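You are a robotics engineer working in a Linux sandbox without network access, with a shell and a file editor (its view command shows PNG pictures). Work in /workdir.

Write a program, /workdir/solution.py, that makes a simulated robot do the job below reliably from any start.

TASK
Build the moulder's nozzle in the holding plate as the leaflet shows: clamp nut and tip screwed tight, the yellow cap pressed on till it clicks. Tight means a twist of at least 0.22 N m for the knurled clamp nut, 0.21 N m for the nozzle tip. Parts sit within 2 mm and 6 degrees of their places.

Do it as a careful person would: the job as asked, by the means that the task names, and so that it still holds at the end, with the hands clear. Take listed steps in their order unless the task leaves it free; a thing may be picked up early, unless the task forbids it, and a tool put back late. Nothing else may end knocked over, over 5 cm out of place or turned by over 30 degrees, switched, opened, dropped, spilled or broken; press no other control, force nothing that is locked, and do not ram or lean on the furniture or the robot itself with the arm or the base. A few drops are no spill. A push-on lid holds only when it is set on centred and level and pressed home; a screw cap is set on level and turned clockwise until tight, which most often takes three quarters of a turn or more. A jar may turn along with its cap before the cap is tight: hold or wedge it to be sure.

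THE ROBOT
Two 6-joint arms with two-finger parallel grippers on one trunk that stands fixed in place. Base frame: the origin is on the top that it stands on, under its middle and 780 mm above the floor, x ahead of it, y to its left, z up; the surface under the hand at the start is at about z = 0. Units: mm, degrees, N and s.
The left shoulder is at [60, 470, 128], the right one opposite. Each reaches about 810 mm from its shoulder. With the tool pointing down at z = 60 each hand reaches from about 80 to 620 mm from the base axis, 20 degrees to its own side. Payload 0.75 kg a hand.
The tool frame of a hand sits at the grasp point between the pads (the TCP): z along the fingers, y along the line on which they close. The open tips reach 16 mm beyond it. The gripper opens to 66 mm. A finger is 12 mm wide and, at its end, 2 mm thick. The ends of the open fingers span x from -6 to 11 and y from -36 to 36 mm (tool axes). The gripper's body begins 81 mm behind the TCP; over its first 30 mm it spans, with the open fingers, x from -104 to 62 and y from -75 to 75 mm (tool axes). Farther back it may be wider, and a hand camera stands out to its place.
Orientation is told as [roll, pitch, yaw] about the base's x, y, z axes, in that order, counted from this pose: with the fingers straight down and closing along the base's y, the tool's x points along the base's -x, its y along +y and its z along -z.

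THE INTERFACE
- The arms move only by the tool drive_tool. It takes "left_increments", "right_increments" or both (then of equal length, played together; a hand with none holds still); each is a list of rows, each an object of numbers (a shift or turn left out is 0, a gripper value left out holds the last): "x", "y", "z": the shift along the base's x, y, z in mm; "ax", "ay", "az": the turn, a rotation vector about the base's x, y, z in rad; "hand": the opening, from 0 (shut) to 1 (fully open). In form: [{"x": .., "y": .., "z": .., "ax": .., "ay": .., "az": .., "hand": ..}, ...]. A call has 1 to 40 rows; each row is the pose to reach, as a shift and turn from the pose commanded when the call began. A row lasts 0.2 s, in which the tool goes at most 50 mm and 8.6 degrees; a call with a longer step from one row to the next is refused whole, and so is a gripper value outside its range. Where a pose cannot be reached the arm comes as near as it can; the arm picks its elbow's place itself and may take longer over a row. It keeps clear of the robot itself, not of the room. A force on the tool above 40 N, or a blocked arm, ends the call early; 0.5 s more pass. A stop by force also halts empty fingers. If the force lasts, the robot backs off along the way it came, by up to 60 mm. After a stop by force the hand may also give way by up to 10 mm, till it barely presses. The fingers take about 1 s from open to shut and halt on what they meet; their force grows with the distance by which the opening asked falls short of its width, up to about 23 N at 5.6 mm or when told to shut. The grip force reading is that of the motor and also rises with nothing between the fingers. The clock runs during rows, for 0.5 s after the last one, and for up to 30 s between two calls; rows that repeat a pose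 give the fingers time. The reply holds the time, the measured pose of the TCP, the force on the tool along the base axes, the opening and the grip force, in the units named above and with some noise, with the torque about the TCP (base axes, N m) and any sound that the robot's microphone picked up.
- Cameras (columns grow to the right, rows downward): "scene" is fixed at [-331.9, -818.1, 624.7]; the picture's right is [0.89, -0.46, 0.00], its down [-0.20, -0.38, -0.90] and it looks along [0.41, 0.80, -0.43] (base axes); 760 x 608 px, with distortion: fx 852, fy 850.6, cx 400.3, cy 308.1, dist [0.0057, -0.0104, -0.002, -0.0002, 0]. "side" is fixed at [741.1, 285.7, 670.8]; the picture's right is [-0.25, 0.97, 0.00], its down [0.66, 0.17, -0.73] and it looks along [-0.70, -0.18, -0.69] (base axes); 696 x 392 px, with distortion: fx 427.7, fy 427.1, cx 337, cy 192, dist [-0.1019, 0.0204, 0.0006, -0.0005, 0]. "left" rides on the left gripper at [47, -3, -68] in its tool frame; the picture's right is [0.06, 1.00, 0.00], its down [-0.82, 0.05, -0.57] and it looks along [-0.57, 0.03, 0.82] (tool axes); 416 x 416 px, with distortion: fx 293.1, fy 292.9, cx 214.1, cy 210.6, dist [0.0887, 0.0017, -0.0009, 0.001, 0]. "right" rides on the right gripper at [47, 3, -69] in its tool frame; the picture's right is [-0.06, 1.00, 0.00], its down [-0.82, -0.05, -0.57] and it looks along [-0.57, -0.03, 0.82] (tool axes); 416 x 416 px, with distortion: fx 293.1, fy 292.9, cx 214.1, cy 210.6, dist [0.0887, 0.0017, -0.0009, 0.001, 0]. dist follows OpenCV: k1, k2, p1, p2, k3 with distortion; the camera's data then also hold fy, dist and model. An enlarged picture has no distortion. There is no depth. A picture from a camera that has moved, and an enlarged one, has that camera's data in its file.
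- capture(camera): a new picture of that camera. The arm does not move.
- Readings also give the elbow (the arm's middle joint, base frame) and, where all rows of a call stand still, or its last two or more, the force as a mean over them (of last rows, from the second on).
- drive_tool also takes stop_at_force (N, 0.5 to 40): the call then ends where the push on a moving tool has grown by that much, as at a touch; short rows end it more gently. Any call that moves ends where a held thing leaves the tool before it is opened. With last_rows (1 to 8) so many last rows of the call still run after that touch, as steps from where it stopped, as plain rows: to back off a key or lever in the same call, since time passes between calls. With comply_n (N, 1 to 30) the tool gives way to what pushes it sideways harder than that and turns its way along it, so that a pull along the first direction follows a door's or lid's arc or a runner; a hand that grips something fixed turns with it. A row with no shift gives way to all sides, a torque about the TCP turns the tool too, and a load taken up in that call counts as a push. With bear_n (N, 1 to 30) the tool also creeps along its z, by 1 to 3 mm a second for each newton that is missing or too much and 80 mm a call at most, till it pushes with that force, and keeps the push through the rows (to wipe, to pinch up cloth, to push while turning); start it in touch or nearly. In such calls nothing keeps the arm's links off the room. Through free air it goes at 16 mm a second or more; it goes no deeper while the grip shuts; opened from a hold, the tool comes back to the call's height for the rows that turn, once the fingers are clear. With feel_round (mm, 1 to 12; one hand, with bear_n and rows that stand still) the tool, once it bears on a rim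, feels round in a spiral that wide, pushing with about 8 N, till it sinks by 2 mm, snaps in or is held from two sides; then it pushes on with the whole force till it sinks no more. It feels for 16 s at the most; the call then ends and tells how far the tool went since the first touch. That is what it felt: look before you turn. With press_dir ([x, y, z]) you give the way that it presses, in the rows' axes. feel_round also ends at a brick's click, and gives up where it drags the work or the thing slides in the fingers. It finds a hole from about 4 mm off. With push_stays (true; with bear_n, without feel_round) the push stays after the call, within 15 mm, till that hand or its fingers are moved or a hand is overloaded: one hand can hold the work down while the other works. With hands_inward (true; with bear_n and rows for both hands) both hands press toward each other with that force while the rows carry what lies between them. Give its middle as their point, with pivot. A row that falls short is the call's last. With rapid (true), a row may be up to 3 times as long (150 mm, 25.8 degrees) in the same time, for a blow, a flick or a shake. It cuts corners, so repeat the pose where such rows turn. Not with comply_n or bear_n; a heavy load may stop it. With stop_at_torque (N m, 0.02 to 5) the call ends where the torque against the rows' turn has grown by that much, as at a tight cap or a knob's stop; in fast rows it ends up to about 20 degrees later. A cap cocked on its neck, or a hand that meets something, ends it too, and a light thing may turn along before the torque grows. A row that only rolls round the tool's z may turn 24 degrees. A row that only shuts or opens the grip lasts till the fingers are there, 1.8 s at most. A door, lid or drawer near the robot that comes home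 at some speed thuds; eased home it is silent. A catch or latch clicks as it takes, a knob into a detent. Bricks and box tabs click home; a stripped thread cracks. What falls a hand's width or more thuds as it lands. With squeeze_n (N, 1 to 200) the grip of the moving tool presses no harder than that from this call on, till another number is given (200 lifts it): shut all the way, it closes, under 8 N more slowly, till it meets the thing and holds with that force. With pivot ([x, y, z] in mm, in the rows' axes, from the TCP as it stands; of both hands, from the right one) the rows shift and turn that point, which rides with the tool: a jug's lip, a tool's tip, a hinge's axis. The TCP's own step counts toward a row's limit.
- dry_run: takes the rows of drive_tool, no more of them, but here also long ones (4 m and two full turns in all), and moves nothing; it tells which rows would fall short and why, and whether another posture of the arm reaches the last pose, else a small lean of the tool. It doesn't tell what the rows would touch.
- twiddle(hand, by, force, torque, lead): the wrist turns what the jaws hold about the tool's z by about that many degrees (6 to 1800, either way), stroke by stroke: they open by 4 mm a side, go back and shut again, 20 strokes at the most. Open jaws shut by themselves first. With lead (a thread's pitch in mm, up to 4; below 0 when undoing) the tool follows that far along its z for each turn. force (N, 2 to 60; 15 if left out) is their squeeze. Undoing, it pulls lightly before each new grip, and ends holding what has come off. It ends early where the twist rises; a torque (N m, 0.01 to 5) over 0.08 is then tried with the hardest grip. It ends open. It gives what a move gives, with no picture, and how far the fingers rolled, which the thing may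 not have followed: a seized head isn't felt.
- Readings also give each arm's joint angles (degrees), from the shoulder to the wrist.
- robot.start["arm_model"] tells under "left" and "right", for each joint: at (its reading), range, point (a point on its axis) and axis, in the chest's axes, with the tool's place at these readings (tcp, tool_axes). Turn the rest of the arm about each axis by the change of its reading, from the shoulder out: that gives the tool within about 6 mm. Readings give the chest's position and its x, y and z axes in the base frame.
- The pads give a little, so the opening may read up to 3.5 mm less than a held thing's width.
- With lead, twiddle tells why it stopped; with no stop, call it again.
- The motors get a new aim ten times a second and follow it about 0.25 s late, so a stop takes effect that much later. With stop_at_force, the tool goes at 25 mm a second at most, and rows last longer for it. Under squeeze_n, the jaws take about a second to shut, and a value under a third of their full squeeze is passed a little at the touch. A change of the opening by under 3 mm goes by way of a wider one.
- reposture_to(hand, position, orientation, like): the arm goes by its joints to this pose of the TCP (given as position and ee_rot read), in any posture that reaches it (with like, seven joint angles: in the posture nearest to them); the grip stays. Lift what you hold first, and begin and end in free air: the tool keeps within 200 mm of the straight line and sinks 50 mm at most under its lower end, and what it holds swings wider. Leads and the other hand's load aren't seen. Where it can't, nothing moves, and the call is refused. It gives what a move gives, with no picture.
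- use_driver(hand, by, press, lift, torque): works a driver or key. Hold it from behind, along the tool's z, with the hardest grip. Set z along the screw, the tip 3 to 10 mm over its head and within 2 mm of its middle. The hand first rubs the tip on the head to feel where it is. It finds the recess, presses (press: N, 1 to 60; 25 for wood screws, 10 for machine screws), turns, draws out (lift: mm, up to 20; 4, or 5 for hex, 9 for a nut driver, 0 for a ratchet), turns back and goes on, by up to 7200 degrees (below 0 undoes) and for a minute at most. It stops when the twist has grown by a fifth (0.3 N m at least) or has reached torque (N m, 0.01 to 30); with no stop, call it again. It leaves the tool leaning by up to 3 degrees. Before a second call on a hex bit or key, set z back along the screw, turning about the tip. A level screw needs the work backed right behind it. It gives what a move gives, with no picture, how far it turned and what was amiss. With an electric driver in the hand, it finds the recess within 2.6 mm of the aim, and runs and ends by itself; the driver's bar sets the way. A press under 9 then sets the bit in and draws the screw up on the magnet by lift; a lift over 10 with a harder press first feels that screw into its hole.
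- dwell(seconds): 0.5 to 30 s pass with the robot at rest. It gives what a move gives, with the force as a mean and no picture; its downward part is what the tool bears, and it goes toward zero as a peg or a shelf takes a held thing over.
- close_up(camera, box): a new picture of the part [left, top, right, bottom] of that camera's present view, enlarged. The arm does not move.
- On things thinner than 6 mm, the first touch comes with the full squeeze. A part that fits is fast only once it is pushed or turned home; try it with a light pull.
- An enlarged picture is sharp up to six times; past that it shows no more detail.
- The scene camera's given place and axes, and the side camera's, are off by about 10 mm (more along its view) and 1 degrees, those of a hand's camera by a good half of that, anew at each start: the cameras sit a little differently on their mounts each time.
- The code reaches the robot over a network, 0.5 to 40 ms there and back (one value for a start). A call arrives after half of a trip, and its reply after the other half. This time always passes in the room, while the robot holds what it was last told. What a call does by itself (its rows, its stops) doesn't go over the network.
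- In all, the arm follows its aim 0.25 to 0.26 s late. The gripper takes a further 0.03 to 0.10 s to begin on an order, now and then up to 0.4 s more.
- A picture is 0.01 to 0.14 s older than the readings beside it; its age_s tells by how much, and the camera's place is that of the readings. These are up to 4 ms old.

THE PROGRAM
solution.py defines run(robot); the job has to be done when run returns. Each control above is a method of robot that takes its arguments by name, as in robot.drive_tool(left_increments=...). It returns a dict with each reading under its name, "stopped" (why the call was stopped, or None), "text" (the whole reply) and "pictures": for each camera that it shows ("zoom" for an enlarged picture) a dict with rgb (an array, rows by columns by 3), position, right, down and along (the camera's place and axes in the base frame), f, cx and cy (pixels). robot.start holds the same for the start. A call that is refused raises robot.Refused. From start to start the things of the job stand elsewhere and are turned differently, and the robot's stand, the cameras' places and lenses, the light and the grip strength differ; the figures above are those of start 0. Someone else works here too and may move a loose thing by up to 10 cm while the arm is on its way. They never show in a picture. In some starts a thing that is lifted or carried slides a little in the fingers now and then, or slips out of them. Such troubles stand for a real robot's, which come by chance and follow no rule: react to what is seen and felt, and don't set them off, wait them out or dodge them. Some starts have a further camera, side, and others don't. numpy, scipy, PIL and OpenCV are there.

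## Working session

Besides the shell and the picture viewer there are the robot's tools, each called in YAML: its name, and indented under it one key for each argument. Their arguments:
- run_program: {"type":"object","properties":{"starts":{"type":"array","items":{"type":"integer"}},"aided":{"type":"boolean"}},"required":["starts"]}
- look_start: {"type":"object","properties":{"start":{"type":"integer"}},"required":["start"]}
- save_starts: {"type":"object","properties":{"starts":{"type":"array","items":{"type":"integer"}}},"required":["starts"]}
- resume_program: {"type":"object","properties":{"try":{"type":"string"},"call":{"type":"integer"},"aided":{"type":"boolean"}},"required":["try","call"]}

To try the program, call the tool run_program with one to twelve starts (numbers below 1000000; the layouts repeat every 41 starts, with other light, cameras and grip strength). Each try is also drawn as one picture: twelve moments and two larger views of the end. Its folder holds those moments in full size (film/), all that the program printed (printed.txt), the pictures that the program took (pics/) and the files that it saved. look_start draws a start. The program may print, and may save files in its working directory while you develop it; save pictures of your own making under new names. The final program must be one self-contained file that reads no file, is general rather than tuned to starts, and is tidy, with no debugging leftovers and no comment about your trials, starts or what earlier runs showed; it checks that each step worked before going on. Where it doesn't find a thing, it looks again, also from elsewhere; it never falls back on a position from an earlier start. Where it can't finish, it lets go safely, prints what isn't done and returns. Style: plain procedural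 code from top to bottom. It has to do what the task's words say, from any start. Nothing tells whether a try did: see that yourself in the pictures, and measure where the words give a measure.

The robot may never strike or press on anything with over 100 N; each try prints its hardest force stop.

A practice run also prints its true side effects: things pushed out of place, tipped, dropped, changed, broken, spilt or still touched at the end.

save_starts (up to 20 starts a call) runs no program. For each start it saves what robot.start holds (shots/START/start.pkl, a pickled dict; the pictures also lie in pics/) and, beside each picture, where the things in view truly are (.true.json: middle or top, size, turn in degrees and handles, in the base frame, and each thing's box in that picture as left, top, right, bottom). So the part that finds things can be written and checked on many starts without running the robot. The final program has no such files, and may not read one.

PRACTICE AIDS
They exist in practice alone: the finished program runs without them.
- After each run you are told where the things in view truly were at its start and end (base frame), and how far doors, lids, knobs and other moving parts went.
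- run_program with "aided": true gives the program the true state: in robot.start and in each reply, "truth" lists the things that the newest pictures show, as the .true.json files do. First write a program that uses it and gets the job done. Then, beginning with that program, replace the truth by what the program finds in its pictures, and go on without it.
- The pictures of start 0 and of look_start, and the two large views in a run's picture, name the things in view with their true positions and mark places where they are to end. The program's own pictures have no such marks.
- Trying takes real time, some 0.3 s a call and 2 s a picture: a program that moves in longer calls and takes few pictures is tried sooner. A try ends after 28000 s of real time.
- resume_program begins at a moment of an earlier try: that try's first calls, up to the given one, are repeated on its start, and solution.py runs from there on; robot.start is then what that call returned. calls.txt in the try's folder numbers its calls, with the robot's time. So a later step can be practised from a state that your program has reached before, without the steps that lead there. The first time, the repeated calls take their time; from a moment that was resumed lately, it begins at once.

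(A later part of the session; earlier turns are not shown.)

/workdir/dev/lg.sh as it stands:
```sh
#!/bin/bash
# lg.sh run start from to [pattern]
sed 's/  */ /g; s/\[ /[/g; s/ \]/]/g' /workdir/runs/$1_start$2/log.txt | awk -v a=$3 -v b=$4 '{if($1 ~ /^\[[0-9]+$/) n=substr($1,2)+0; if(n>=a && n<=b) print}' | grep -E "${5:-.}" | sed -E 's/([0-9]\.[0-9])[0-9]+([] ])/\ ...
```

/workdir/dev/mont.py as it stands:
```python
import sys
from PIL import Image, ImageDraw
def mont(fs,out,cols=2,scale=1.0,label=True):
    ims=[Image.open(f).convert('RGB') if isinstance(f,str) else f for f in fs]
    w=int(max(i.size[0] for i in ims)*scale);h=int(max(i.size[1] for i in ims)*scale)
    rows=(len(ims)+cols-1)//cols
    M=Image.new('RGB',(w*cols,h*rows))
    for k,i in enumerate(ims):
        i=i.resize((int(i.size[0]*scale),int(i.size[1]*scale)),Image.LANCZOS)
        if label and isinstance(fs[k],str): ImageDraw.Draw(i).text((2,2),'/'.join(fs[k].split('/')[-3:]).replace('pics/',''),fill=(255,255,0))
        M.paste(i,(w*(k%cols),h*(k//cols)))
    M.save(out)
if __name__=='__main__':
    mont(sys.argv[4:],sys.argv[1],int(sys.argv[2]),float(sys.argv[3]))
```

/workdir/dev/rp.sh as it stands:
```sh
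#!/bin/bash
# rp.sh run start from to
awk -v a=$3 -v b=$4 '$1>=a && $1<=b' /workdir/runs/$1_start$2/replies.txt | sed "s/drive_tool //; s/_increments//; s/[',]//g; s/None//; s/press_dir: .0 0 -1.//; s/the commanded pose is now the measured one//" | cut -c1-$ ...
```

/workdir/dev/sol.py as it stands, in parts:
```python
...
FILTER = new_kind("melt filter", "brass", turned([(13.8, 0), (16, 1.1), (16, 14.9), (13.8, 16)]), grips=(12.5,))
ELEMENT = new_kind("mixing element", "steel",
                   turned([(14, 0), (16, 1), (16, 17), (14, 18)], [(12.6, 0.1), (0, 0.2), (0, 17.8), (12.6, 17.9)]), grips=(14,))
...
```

```bash
cd /workdir && for s in 8 28 21 7; do echo == $s; dev/lg.sh 024 $s 0 9999 | awk '/CHECKPOINT insul/{exit} /CHECKPOINT mix/{f=1} /^ mixing/{print} f&&/WANT|SETBACK|opening|set down/{print} f&&/grip (left|right)/{print}' | sed 's/mixing element //; s/SETBACK//' | cut -c1-70 | awk '/WANT/{printf "\n"} {printf "%s ",$0}' | sed -E 's/ \[[0-9]+ [0-9]+s\]//g'; echo; done
```

```text
== 8
 0.40 [191. 10. 10.] 8   0.32 [288. -234. 19.] 20   0.21 [186. -205. 6.] 99   0.17 [423. -104. 15.] 73   0.16 [186. -248. 13.] 17 16 
[97 182s] WANT [191.07 9.55 0.] 0.0 0.4 grip left lean 9.0 -0.16 room 9.0 0.5 0.02 
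[116 214s] WANT [186.82 -64.56 0.] 0.0 0.38 grip left lean 9.0 -0.16 room 9.0 0.53 0.05 
[140 252s] WANT [28.57 -174.31 0.] 0.0 0.31 grip right lean 9.0 -0.16 room 9.0 0.73 0.19  it isn't where it was seen 
[149 271s] WANT [290.75 -232.68 8.] 0.0 0.67 grip right lean 9.0 -0.16 room 9.0 0.48 0.17 
[181 331s] WANT [423.28 -111.39 3.2] 43.5 0.3  no hand can get at it 
[186 346s] WANT [418.15 -104.63 8.6] 79.7 0.3  no hand can get at it 
[190 355s] WANT [193.7 -223.5 13.48] 90.18 0.25 grip right lean 54.0 -0.81 room 7.5 3.12 0.51 set down [168.06 -1.53 11.3] 102.0 
[226 438s] WANT [407.68 -110.3 13.48] 94.0 0.34  no hand can get at it 
[232 460s] WANT [401.25 -104.93 4.4] 68.7 0.26 grip right lean 90.0 1.0 room -2.72 23.87 0.53  it isn't where it was seen 
[238 478s] WANT [405.4 -102.52 3.69] 42.9 0.37 grip right lean 90.0 1.0 room -2.49 23.61 0.53  it isn't where it was seen 
[247 506s] WANT [418.6 -103.29 8.68] 96.4 0.28 grip right lean 63.0 -0.89 room -2.22 20.5 0.58 opening 28.1  the fingers didn't get hold of it 
[274 573s] WANT [416.06 -110.38 3.0] 56.0 0.31  no hand can get at it 
[327 684s] WANT [14.42 -240.54 5.] 0.0 0.43 grip right lean 9.0 -0.16 room 9.0 0.86 0.17 set down [160. 98. 0.] 0.0 
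[344 743s] WANT [160.21 98.61 0.] 0.0 0.33 grip right lean 9.0 -0.16 room 9.0 0.55 0.14 
== 28
 0.33 [232. -274. 18.] 7   0.31 [411. -126. 8.] 88   0.15 [426. -111. 15.] 107 16 
[110 210s] WANT [115.24 -108.22 0.] 0.0 0.42 grip left lean 9.0 -0.16 room 9.0 0.57 0.01 
[136 252s] WANT [350.33 -195.53 8.] 0.0 0.41 grip right lean 9.0 -0.16 room 9.0 0.68 0.07 
[159 295s] WANT [231.81 -274.26 8.] 0.0 0.33 grip right lean 9.0 -0.16 room 9.0 0.7 0.07  it isn't where it was seen 
[171 320s] WANT [402. -126.42 8.36] 90.3 0.6 grip right lean 45.0 -0.71 room -1.9 18.62 0.36 opening 24.4  the fingers didn't get hold of it 
[186 353s] WANT [401.89 -134.81 8.2] 90.3 0.55 grip right lean 45.0 0.71 room 3.5 4.31 0.46 set down [184. 26. 0.] 0.0 
[201 379s] WANT [183.9 26.63 0.] 0.0 0.33 grip left lean 9.0 -0.16 room 9.0 0.71 0.02 
[230 435s] WANT [414.34 -99.56 15.1] 116.0 0.41  no hand can get at it 
[234 447s] WANT [416.9 -115.62 5.3] 54.33 0.29  no hand can get at it 
[237 459s] WANT [417.96 -114.65 2.2] 40.8 0.28  no hand can get at it 
[239 468s] WANT [418.53 -110.7 9.28] 75.9 0.38  no hand can get at it 
[263 534s] WANT [425.14 -103.53 3.5] 93.4 0.28  no hand can get at it 
[265 539s] WANT [419.06 -104.64 2.0] 69.3 0.27  no hand can get at it 
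[275 562s] WANT [474.94 -96.75 26.9] 100.1 0.35  no hand can get at it 
[277 569s] WANT [409.73 -93.81 10.1] 109.7 0.33  no hand can get at it 
[326 654s] WANT [204.86 -221.33 8.] 0.0 0.38 grip right lean 9.0 -0.16 room 9.0 0.65 0.09 set down [172. 14. 0.] 0.0 
[342 699s] WANT [171.11 14.93 0.] 0.0 0.33 grip left lean 9.0 -0.16 room 9.0 0.78 0.02 
== 21
 0.37 [84. 260. 8.] 7   0.30 [243. 18. 8.] 93   0.22 [149. -274. 6.] 5   0.18 [417. -11. 11.] 76 16 
[92 178s] WANT [66.2 36.63 0.] 0.0 0.39 grip left lean 18.0 0.31 room 9.0 0.92 0.25 
[114 212s] WANT [84.43 260.12 0.] 0.0 0.37 grip left lean 0.0 0.0 room 9.0 0.24 0.03 
[150 280s] WANT [244.17 27.8 7.88] 89.7 0.64 grip right lean 63.0 0.89 room 5.24 3.8 0.51 set down [290.78 -57.3 9.09] 9.0 
[165 304s] WANT [292.48 -56.53 8.] 0.0 0.33 grip left lean 9.0 -0.16 room 9.0 0.73 0.04 
[193 356s] WANT [418.18 -20.68 4.7] 61.9 0.38  no hand can get at it 
[250 468s] WANT [139.68 -196.69 0.] 0.0 0.43 grip right lean 27.0 -0.45 room 9.0 1.6 0.05 
== 7
 0.33 [404. -166. 7.] 86   0.30 [362. 255. 18.] 87   0.21 [155. -185. 7.] 89   0.15 [179. -117. 3.] 32   0.12 [413. -116. 17.] 94 16 
[85 164s] WANT [295.48 -112.28 8.] 0.0 0.37 grip right lean 0.0 0.0 room 9.0 0.26 0.4 
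[108 205s] WANT [365.18 16.91 0.] 0.0 0.34 grip left lean 0.0 0.0 room 6.18 0.91 0.67 
[142 281s] WANT [395.37 -168.23 8.2] 91.5 0.55 grip right lean 126.0 0.81 room 3.36 8.4 3.74 set down [132.92 -107.23 7.9] 90.0 
[163 326s] WANT [132.9 -107.92 8.25] 90.0 0.64 grip right lean 45.0 -0.71 room 9.0 2.12 0.42 
[199 392s] WANT [362.45 255.65 8.] 0.0 0.31 grip left lean 9.0 -0.16 room 2.93 2.8 0.02  it isn't where it was seen 
[207 407s] WANT [353.52 257.03 18.4] 89.0 0.38 grip left lean 99.0 -0.99 room 1.31 9.7 3.25  it isn't where it was seen 
[215 431s] WANT [145.35 -185.53 8.7] 91.5 0.57 grip right lean 36.0 0.59 room 9.0 1.95 0.42 set down [124. 74. 0.] 0.0 
[230 456s] WANT [123.38 74.57 0.] 0.0 0.33 grip right lean 9.0 -0.16 room 9.0 0.62 0.03 
```

```bash
cd /workdir && dev/lg.sh 024 18 60 71 | tail -22 | head -11 | cut -c1-100; n=$(grep -m1 "out of reach" runs/024_start11/replies.txt | cut -d' ' -f1); echo first $n; grep -c "out of reach" runs/02[34]_start*/replies.txt | sed 's/runs.//; s/.replies.txt//' | paste -sd' '; dev/lg.sh 024 11 0 9999 | grep -A4 "CHECKPOINT tip cap" | cut -c1-100; c=$(dev/lg.sh 024 11 0 9999 | grep "CHECKPOINT tip cap" | tr -d '[' | cut -d' ' -f1); dev/rp.sh 024 11 $((c-4)) $((c+2)) 620; dev/rp.sh 024 4 254 260 140;  cd dev; python3 mont.py a.png 3 0.9 ../runs/024_start4/fits/0255* ../runs/024_start4/fits/0268* ../runs/024_start21/fits/005[0-4]*; cd ..; cat runs/02[34]_start*/log.txt | grep WANT | tr -d '[]' | awk '$(NF-1)>10{printf "%s:%s ",substr($4 $5,1,9),$NF}' | tr ' ' '\n' | sort | paste -sd' ' | sed 's/mixingele://2g'
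```

```text
[71 142s] NO VIEW [285.9 200.85 69.44] 5
[71 142s] NO VIEW [285.9 200.85 69.44] 5
[71 142s] NO VIEW [285.9 200.85 89.24] 5
[71 142s] NO VIEW [285.9 200.85 89.24] 5
[71 142s] Traceback (most recent call last):
 File "solution.py", line 1836, in run
 if robot.start['t']==0: return run_final(begin(robot))
 ~~~~~~~~~^^^^^^^^^^^^^^
 File "solution.py", line 1765, in run
 build(job, steps[0])
 ~~~~~^^^^^^^^^^^^^^^
first 713
023_start0:0 023_start14:0 023_start16:0 023_start17:0 023_start19:0 023_start20:0 023_start30:0 023_start33:0 023_start36:0 023_start5:0 023_start6:0 023_start8:0 024_start11:89 024_start12:0 024_start13:0 024_start15:10 024_start18:0 024_start2:0 024_start21:0 024_start28:2 024_start30:8 024_start4:1 024_start7:1 024_start8:6
[1081 1941s] CHECKPOINT tip cap
[1081 1941s] WANT tip cap [377.24 -260.14 8.] 0.0 0.5
[1081 1941s] grip right lean 9.0 -0.16 room 9.0 0.61 0.27
[1085 1945s] SETBACK the hand didn't get to its place
[1085 1945s] WANT tip cap [377.24 -260.14 8.] 0.0 0.5
1077 1937.4 {left: 7} ([361.0 74.8 303.9] [19.2 -4.6 -55.6] [-3.3 5.3 -6.1] [0.11 0.28 0.0] 48.6)  [left hand out of reach approached as far as the arm can: row 1 (row 1: joint 3 5 at its end (1 is at the shoulder); short by 7.0 mm and 1.0 degrees) stops so far: 1]
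1078 1938.2 {left: 7} ([354.9 71.2 308.5] [20.3 -5.5 -55.7] [2.6 -5.5 5.3] [-0.18 -0.09 -0.11] 48.6)  [left hand out of reach approached as far as the arm can: row 1 (row 1: joint 3 5 at its end (1 is at the shoulder); short by 7.0 mm and 1.0 degrees) stops so far: 1]
1079 1939.0 {left: 7} ([349.0 68.9 310.8] [20.9 -5.7 -56.0] [1.3 -0.9 2.9] [-0.01 0.04 -0.07] 48.6)  [left hand out of reach approached as far as the arm can: row 1 (row 1: joint 3 5 at its end (1 is at the shoulder); short by 7.0 mm and 1.0 degrees) stops so far: 1]
1080 1939.7 {left: 6} ([342.6 63.6 308.4] [22.2 -5.6 -56.2] [0.5 -2.1 3.4] [-0.09 0.08 -0.1] 48.6)  [left hand out of reach approached as far as the arm can: row 1 (row 1: joint 3 5 at its end (1 is at the shoulder); short by 9.0 mm and 2.0 degrees) stops so far: 1]
1081 1940.8 dwell {seconds: 0.5}  [stops so far: 1]
1082 1942.7 {right: 2} ([250.3 -468.3 261.1] [1.3 -0.2 3.1] [-0.8 0.2 -1.1] [0.02 0.04 0.0] 35.3)  [stops so far: 1]
1083 1943.5 {left: 16} ([353.3 68.0 300.8] [22.2 -4.4 -55.2] [-4.1 6.1 -10.9] [0.23 0.14 0.12] 48.6)  [left hand out of reach approached as far as the arm can: row 1 (row 1: joint 3 5 at its end (1 is at the shoulder); short by 13.0 mm and 1.0 degrees) stops so far: 1]
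254 458.6 {left: 15} ([235.2 350.2 64.3] [1.2 -1.6 -177.4] [0.1 0.4 2.6] [0.19 0.18 -0.04] 44.8)  []
256 461.1 {left: 9} ([239.3 346.1 22.1] [0.9 0.6 -176.3] [-3.2 3.3 26.4] [-0.38 0.19 -0.12] 44.4)  []
257 462.8 {left: 6} ([237.9 347.8 22.2] [1.3 0.3 -175.9] [-7.1 4.0 30.7] [-0.34 0.1 -0.17] 44.4)  []
258 464.5 {left: 6} ([239.6 347.4 22.3] [1.2 0.8 -175.3] [-0.5 2.0 3.6] [-0.32 -0.29 0.03] 46.8) stopped in row 6 (left hand): the force on 
259 465.9 {left: 2} ([239.3 347.1 22.6] [1.2 0.7 -175.3] [0.1 0.0 0.5] [-0.03 -0.04 -0.01] 44.6)  [stops so far: 1 the hardest at 40 N]
260 467.3 {left: 4} ([235.1 350.7 51.5] [0.4 -0.3 -176.1] [-1.2 -0.2 -5.5] [-0.12 -0.22 0.02] 44.6)  [stops so far: 1 the hardest at 40 N]
coppersea:0.44 coppersea:0.53 heaterban:0.43 heaterban:0.55 heaterban:0.57 heaterban:0.62 insulatin:0.25 insulatin:0.3 knurledcl:0.25 meltfilte:0.45 meltfilte:0.53 mixingele:0.25 0.26 0.27 0.28 0.28 0.28 0.29 0.3 0.3 0.31 0.33 0.34 0.35 0.37 0.38 0.38 0.38 0.41 0.42 0.47 0.53 0.55 0.55 0.57 0.57 0.58 0.6 0.61 0.62 0.64 0.64 0.64 0.66 0.7 nozzlebod:0.41 nozzlebod:0.44 nozzlebod:0.44 nozzlebod:0.47 nozzlebod:0.49 nozzlebod:0.49 nozzlebod:0.5 nozzlebod:0.5 nozzlebod:0.51 nozzletip:0.34 nozzletip:0.49 nozzletip:0.51 tipcap:0.5
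```

View /workdir/dev/a.png

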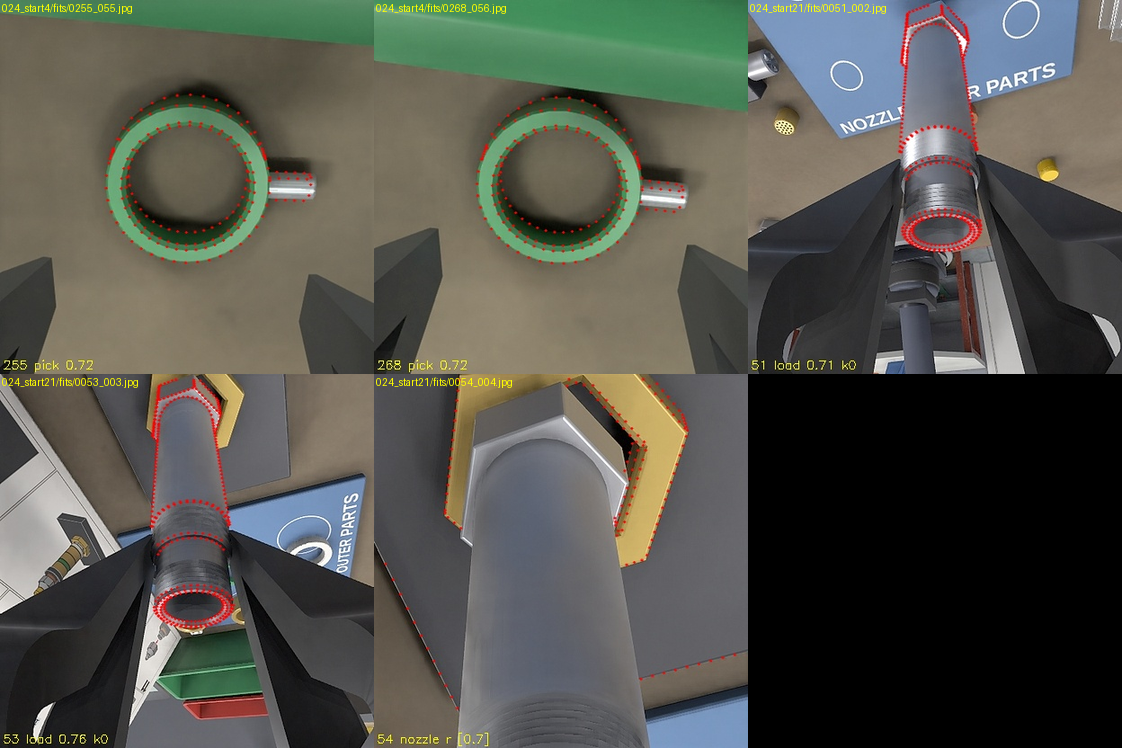

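```bash
cd /workdir; wc -l src/*
```

```text
  315 src/10_arm.py
  162 src/15_shapes.py
   66 src/20_pictures.py
   89 src/25_fitting.py
  110 src/30_calibration.py
  172 src/40_finding.py
   86 src/50_moving.py
  127 src/55_looking.py
  128 src/60_planning.py
  259 src/70_handling.py
  259 src/80_fastening.py
 1773 total
## 23 Dec 03:00: run 023 (12 starts) 9/11 built; one start was lost ("simulator could not run") and the call blocked for 28000 s (7h47)! A batch begun after 05:10 that hangs runs past the deadline -> lock in a final-form solution.py first.
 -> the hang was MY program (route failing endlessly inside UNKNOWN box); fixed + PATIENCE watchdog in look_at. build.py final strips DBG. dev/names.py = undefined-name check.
```

```bash
cd /workdir; cat src/00* 2>/dev/null; cat src/10_arm*
```

```text
"""Build the moulder's mixing nozzle in its holding plate, as the leaflet shows.

The arms first calibrate themselves from their own pictures of the bench. Each part is then found
by fitting its drawing to the pictures, set upright if need be, fitted, and checked.
Lengths are in mm and angles in radians, unless a name says otherwise. A pose is (place, axes).
"""
import time
from itertools import combinations, product
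from types import SimpleNamespace

import cv2
import numpy as np
from scipy.optimize import least_squares
from scipy.spatial.distance import cdist
from scipy.spatial.transform import Rotation

DEG = np.pi / 180
X, Y, Z = np.eye(3)
DOWN = np.diag([-1.0, 1.0, -1.0])
CHANCE = np.random.default_rng(0)


class Setback(Exception):
    """A step didn't work, but may be tried again."""


class Stuck(Exception):
    """The job can't go on."""


# ---------------------------------------------------------------- geometry


def unit(v):
    return v / (np.linalg.norm(v, axis=-1, keepdims=True) + 1e-12)


def length(v):
    return np.linalg.norm(v, axis=-1)


def turn(vector):
    """The rotation matrix of a rotation vector."""
    return cv2.Rodrigues(np.asarray(vector, float))[0]


def turn_between(axes_from, axes_to):
    return Rotation.from_matrix(axes_to @ axes_from.T).as_rotvec()


def angle_between(a, b):
    return np.arccos(np.clip(unit(a) @ unit(b), -1, 1))


def swing(a, b):
    """The smallest rotation that takes direction a to direction b."""
    return turn(unit(np.cross(a, b) + 1e-9 * X) * angle_between(a, b))


def wrap(angle, period=2 * np.pi):
    return (angle + period / 2) % period - period / 2


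def heading(v):
    return np.arctan2(v[1], v[0])


def chain(a, b):
    """Pose b, given in the frame a, as seen from outside."""
    return a[0] + a[1] @ b[0], a[1] @ b[1]


def inverse(pose):
    return -pose[0] @ pose[1], pose[1].T


def shifted(pose, shift):
    return pose[0] + shift, pose[1]


def to_world(pose, points):
    return points @ pose[1].T + pose[0]


def to_local(pose, points):
    return (points - pose[0]) @ pose[1]


def tilt(pose):
    return angle_between(pose[1][:, 2], Z)


def hand_axes(yaw, pitch=0.0):
    """Fingers down; a positive pitch turns the hand camera toward the vertical."""
    return turn(Z * yaw) @ turn(Y * pitch) @ DOWN


# ---------------------------------------------------------------- the arms

UPPER_ARM, FOREARM, HAND, ELBOW_BEND = 305.85, 300.0, 199.7, 11.227 * DEG
JOINT_LOW = np.array([-170, -100, 30, -115, 20, -168]) * DEG
JOINT_HIGH = np.array([170, 68, 165, 115, 123, 168]) * DEG
FULL_OPENING = 66.0
FINGER_REACH = 16.0


def finger_points(opening, back, margin=0.0):
    """For each finger, points on its four edges at given distances back from its tip, in the tool's frame."""
    xs = -1.7 - margin - np.interp(back, (0, 18, 70), (0, 3.2, 24)), 8.5 + margin + np.interp(back, (0, 18, 70), (0, 6.3, 18))
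    ys = opening / 2 - margin + np.interp(back, (18, 90), (0, 9)), opening / 2 + 2 + margin + 0.3 * back
    finger = np.concatenate([np.c_[x, y, FINGER_REACH - back] for x, y in product(xs, ys)])
    return np.array([finger, finger * [1, -1, 1]])


def arm_pose(arm, q):
    """The tool's pose at the given joint angles."""
    waist = turn(Z * q[0])
    forearm = waist @ turn(Y * (q[1] + q[2]))
    axes = forearm @ turn(Z * q[3]) @ turn(Y * q[4]) @ turn(Z * q[5])
    elbow = arm.shoulder + waist @ turn(Y * (q[1] + ELBOW_BEND))[:, 2] * UPPER_ARM
    return elbow + forearm[:, 2] * FOREARM + axes[:, 2] * HAND, axes


def arm_joints(arm, pose):
    """The joint angles of a pose; the elbow comes out straight if the pose is too far."""
    wrist = pose[0] - pose[1][:, 2] * HAND - arm.shoulder
    bend = np.arccos(np.clip((wrist @ wrist - UPPER_ARM ** 2 - FOREARM ** 2) / (2 * UPPER_ARM * FOREARM), -1, 1))
    lean = np.arctan2(length(wrist[:2]), wrist[2])
    lean -= np.arctan2(FOREARM * np.sin(bend), UPPER_ARM + FOREARM * np.cos(bend))
    m = (turn(Z * heading(wrist)) @ turn(Y * (lean + bend))).T @ pose[1]
    return np.array([heading(wrist), lean - ELBOW_BEND, bend + ELBOW_BEND, heading(m[:, 2]),
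                     np.arccos(np.clip(m[2, 2], -1, 1)), np.arctan2(m[2, 1], -m[2, 0])])


def levers(q):
    """How far out the wrist is from the shoulder and from the elbow, in metres."""
    fore = FOREARM * np.sin(q[1] + q[2])
    return np.array([UPPER_ARM * np.sin(q[1] + ELBOW_BEND) + fore, fore]) / 1000


def joint_error(errors, q):
    """What the joints truly have beyond their readings: six offsets, and sag at shoulder and elbow."""
    return errors[:6] + np.r_[0, errors[6:8] * (levers(q) - 0.3), 0, 0, 0]


def tool_pose(arm):
    return arm_pose(arm, arm.q + joint_error(arm.errors, arm.q))


def readings_for(arm, pose):
    q = arm_joints(arm, pose)
    return q - joint_error(arm.errors, q)


def joint_room(arm, pose):
    """How far the nearest joint is from its limit; negative where the pose is out of reach."""
    q = readings_for(arm, pose)
    return min((q - JOINT_LOW).min(), (JOINT_HIGH - q).min())


def friction(q):
    """By how much each moving joint trails its command."""
    return np.array([0.19, 0.05 + 1.6 * abs(levers(q)[0]), 0.4, 0.19, 0.23, 0.18]) * DEG


def take_readings(job, reply):
    job.reply = reply
    job.heard += str(reply.get("heard", ""))
    for arm in job.arms:
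        axes = Rotation.from_euler("xyz", reply[arm.side + "_ee_rot"], degrees=True).as_matrix() @ DOWN
        arm.q = arm_joints(arm, (np.array(reply[arm.side + "_position"]), axes))
        arm.opening = reply[arm.side + "_grip_width"]
        arm.twist = reply[arm.side + "_torque"][2]


def rows_through(arm, aims, pace):
    """Rows that lead the command through the given joint angles, in steps that the robot accepts."""
    rows, last = [], arm.aim
    for aim in aims:
        a, b = arm_pose(arm, last), arm_pose(arm, aim)
        count = int(max(length(b[0] - a[0]) / 46, length(turn_between(a[1], b[1])) / (8.2 * DEG)) / pace) + 1
        rows += [last + (aim - last) * (k + 1) / count for k in range(count)]
        last = aim
    return rows


def play(job, aims, opening=None, **options):
    """Send each arm's command through its list of joint angles. Tells whether the rows ran to their end."""
    plans = [(arm, rows_through(arm, way, 2.5 if options.get("rapid") else 1)) for arm, way in aims]
    count = max(len(rows) for _, rows in plans)
    for first in range(0, count, 40):
        call = {}
        for arm, rows in plans:
            start = arm_pose(arm, arm.aim)
            call[arm.side + "_increments"] = []
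            for k in range(first, min(first + 40, count)):
                arm.aim = rows[min(k, len(rows) - 1)]
                place, axes = arm_pose(arm, arm.aim)
                step = np.r_[place - start[0], turn_between(start[1], axes)].round(5)
                row = dict(zip(("x", "y", "z", "ax", "ay", "az"), step.tolist()))
                if opening is not None and k == count - 1:
                    row["hand"] = float(np.clip(opening / FULL_OPENING, 0, 1))
                call[arm.side + "_increments"].append(row)
        take_readings(job, job.robot.drive_tool(**call, **options))
        stopped = job.reply["stopped"] or "out of reach" in job.reply["text"]
        for arm, _ in plans:
            if stopped or "bear_n" in options:
                arm.aim = arm.q
            if arm.holds and arm.opening < 8:
                job.last_seen, arm.holds = tool_pose(arm)[0], None
                raise Setback("it slipped out of the fingers")
        if stopped:
            return False
    return True


def lead(arm, way):
    """Commands that run ahead of a way of joint angles by the joints' friction, and the last direction of each."""
    aims, reached, direction = [], arm.q.copy(), np.zeros(6)
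    for q in way:
        moving = abs(q - reached) > 0.02 * DEG
        direction = np.where(moving, np.sign(q - reached), direction)
        reached = np.where(moving, q, reached)
        aims.append(q + direction * friction(q))
    return aims, direction


def follow(job, ways, rest=1, touching=False, **options):
    """Move arms along ways of joint angles. In free air, where they end tells where the command is."""
    led = [(arm, arm.q, *lead(arm, way)) for arm, way in ways]
    done = play(job, [(arm, aims + aims[-1:] * rest) for arm, _, aims, _ in led], **options)
    for arm, before, _, direction in led:
        band = friction(arm.q)
        if done and not touching:
            moved = (arm.q - before) * direction > 0.12 * DEG
            arm.aim = np.where(moved, arm.q + direction * band, np.clip(arm.aim, arm.q - band, arm.q + band))
    return done


def straight_way(arm, a, b, pace):
    """Joint angles along the straight line between two poses, pace mm apart."""
    rotation = turn_between(a[1], b[1])
    count = int(max(length(b[0] - a[0]) / pace, length(rotation) / (7 * DEG))) + 1
    return [readings_for(arm, (a[0] + (b[0] - a[0]) * s, turn(rotation * s) @ a[1]))
            for s in np.arange(1, count + 1) / count]


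def joint_way(arm, a, b):
    """Joint angles from a to b, easing in and out."""
    middle = arm_pose(arm, (a + b) / 2)
    ends = [arm_pose(arm, a), arm_pose(arm, b)]
    far = sum(length(end[0] - middle[0]) for end in ends)
    round_by = sum(length(turn_between(end[1], middle[1])) for end in ends)
    count = int(max(far / 38, round_by / (7.2 * DEG))) + 2
    steps = np.r_[0.5, np.ones(count - 2), 0.5]
    return [a + (b - a) * s for s in np.cumsum(steps) / steps.sum()]


def glide(job, arm, pose, pace=12.0, **options):
    return follow(job, [(arm, straight_way(arm, tool_pose(arm), pose, pace))], **options)


def back_off(job, arm, pose):
    """Glide out of a touch; after a press, the command may lie deeper than it is thought to."""
    for _ in range(4):
        glide(job, arm, pose, 8)
        if length(tool_pose(arm)[0] - pose[0]) < 8:
            break


def settle(job, arm, pose, away, within=(0.8, 2.0), point=Z * 10, tries=7):
    """Bring a point of the tool to its place, within so much across and along the way in.

    The joints stick and jump on small moves, so the hand backs away and comes in again with a better aim."""
    way = straight_way(arm, shifted(pose, away), pose, 3.5)
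    first = readings_for(arm, shifted(pose, away))
    ahead = np.clip((way[-1] - first) / (0.5 * DEG), -1, 1) * friction(first)
    aims = np.array([first - ahead] + [q + ahead for q in way + way[-1:]])
    for k in range(tries + 1):
        miss = to_world(pose, point) - to_world(tool_pose(arm), point)
        if length(np.cross(miss, unit(away))) < within[0] + 0.06 * k and abs(miss @ unit(away)) < within[1] + 0.1 * k:
            arm.aim = arm.q + ahead if k else arm.aim
            return True
        if k:
            aims += 0.5 * (readings_for(arm, shifted(pose, miss)) - way[-1]) + 0.2 * (way[-1] - arm.q)
        if k == tries or not play(job, [(arm, aims)]):
            return False


def set_fingers(job, arm, opening, weight=0.0, **options):
    """Open or shut a hand. Its command goes slack meanwhile, or leans downward by a share of the friction."""
    aim = arm.q + weight * friction(arm.q) * np.r_[0, np.sign(levers(arm.q)), 0, 0, 0]
    return play(job, [(arm, [aim, aim])], opening=opening, **options)


def roll(job, arm, angle, sink=0.0, **options):
    """Turn the wrist clockwise, as seen from behind the hand."""
    last = arm_joints(arm, shifted(arm_pose(arm, arm.aim), -sink * Z)) + np.eye(6)[5] * angle
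    count = int(abs(angle) / (20 * DEG if options.get("rapid") else 8.1 * DEG)) + 2
    return play(job, [(arm, np.linspace(arm.aim, last, count + 1)[1:])], **options)


def press_down(job, arm, force, rows=6):
    play(job, [(arm, [arm.aim] * rows)], bear_n=force, press_dir=[0, 0, -1])


def new_arm(start, side):
    seen = start["pictures"][side]
    axes = Rotation.from_euler("xyz", start[side + "_ee_rot"], degrees=True).as_matrix() @ DOWN
    mount = chain(inverse((np.array(start[side + "_position"]), axes)), camera_pose(seen))
    shoulder = np.array(start["chest position"]) + start["arm_model"][side]["point"][1]
    return SimpleNamespace(side=side, shoulder=shoulder, errors=np.zeros(8), mount=mount, given_mount=mount, lens=seen,
                           holds=None)
```

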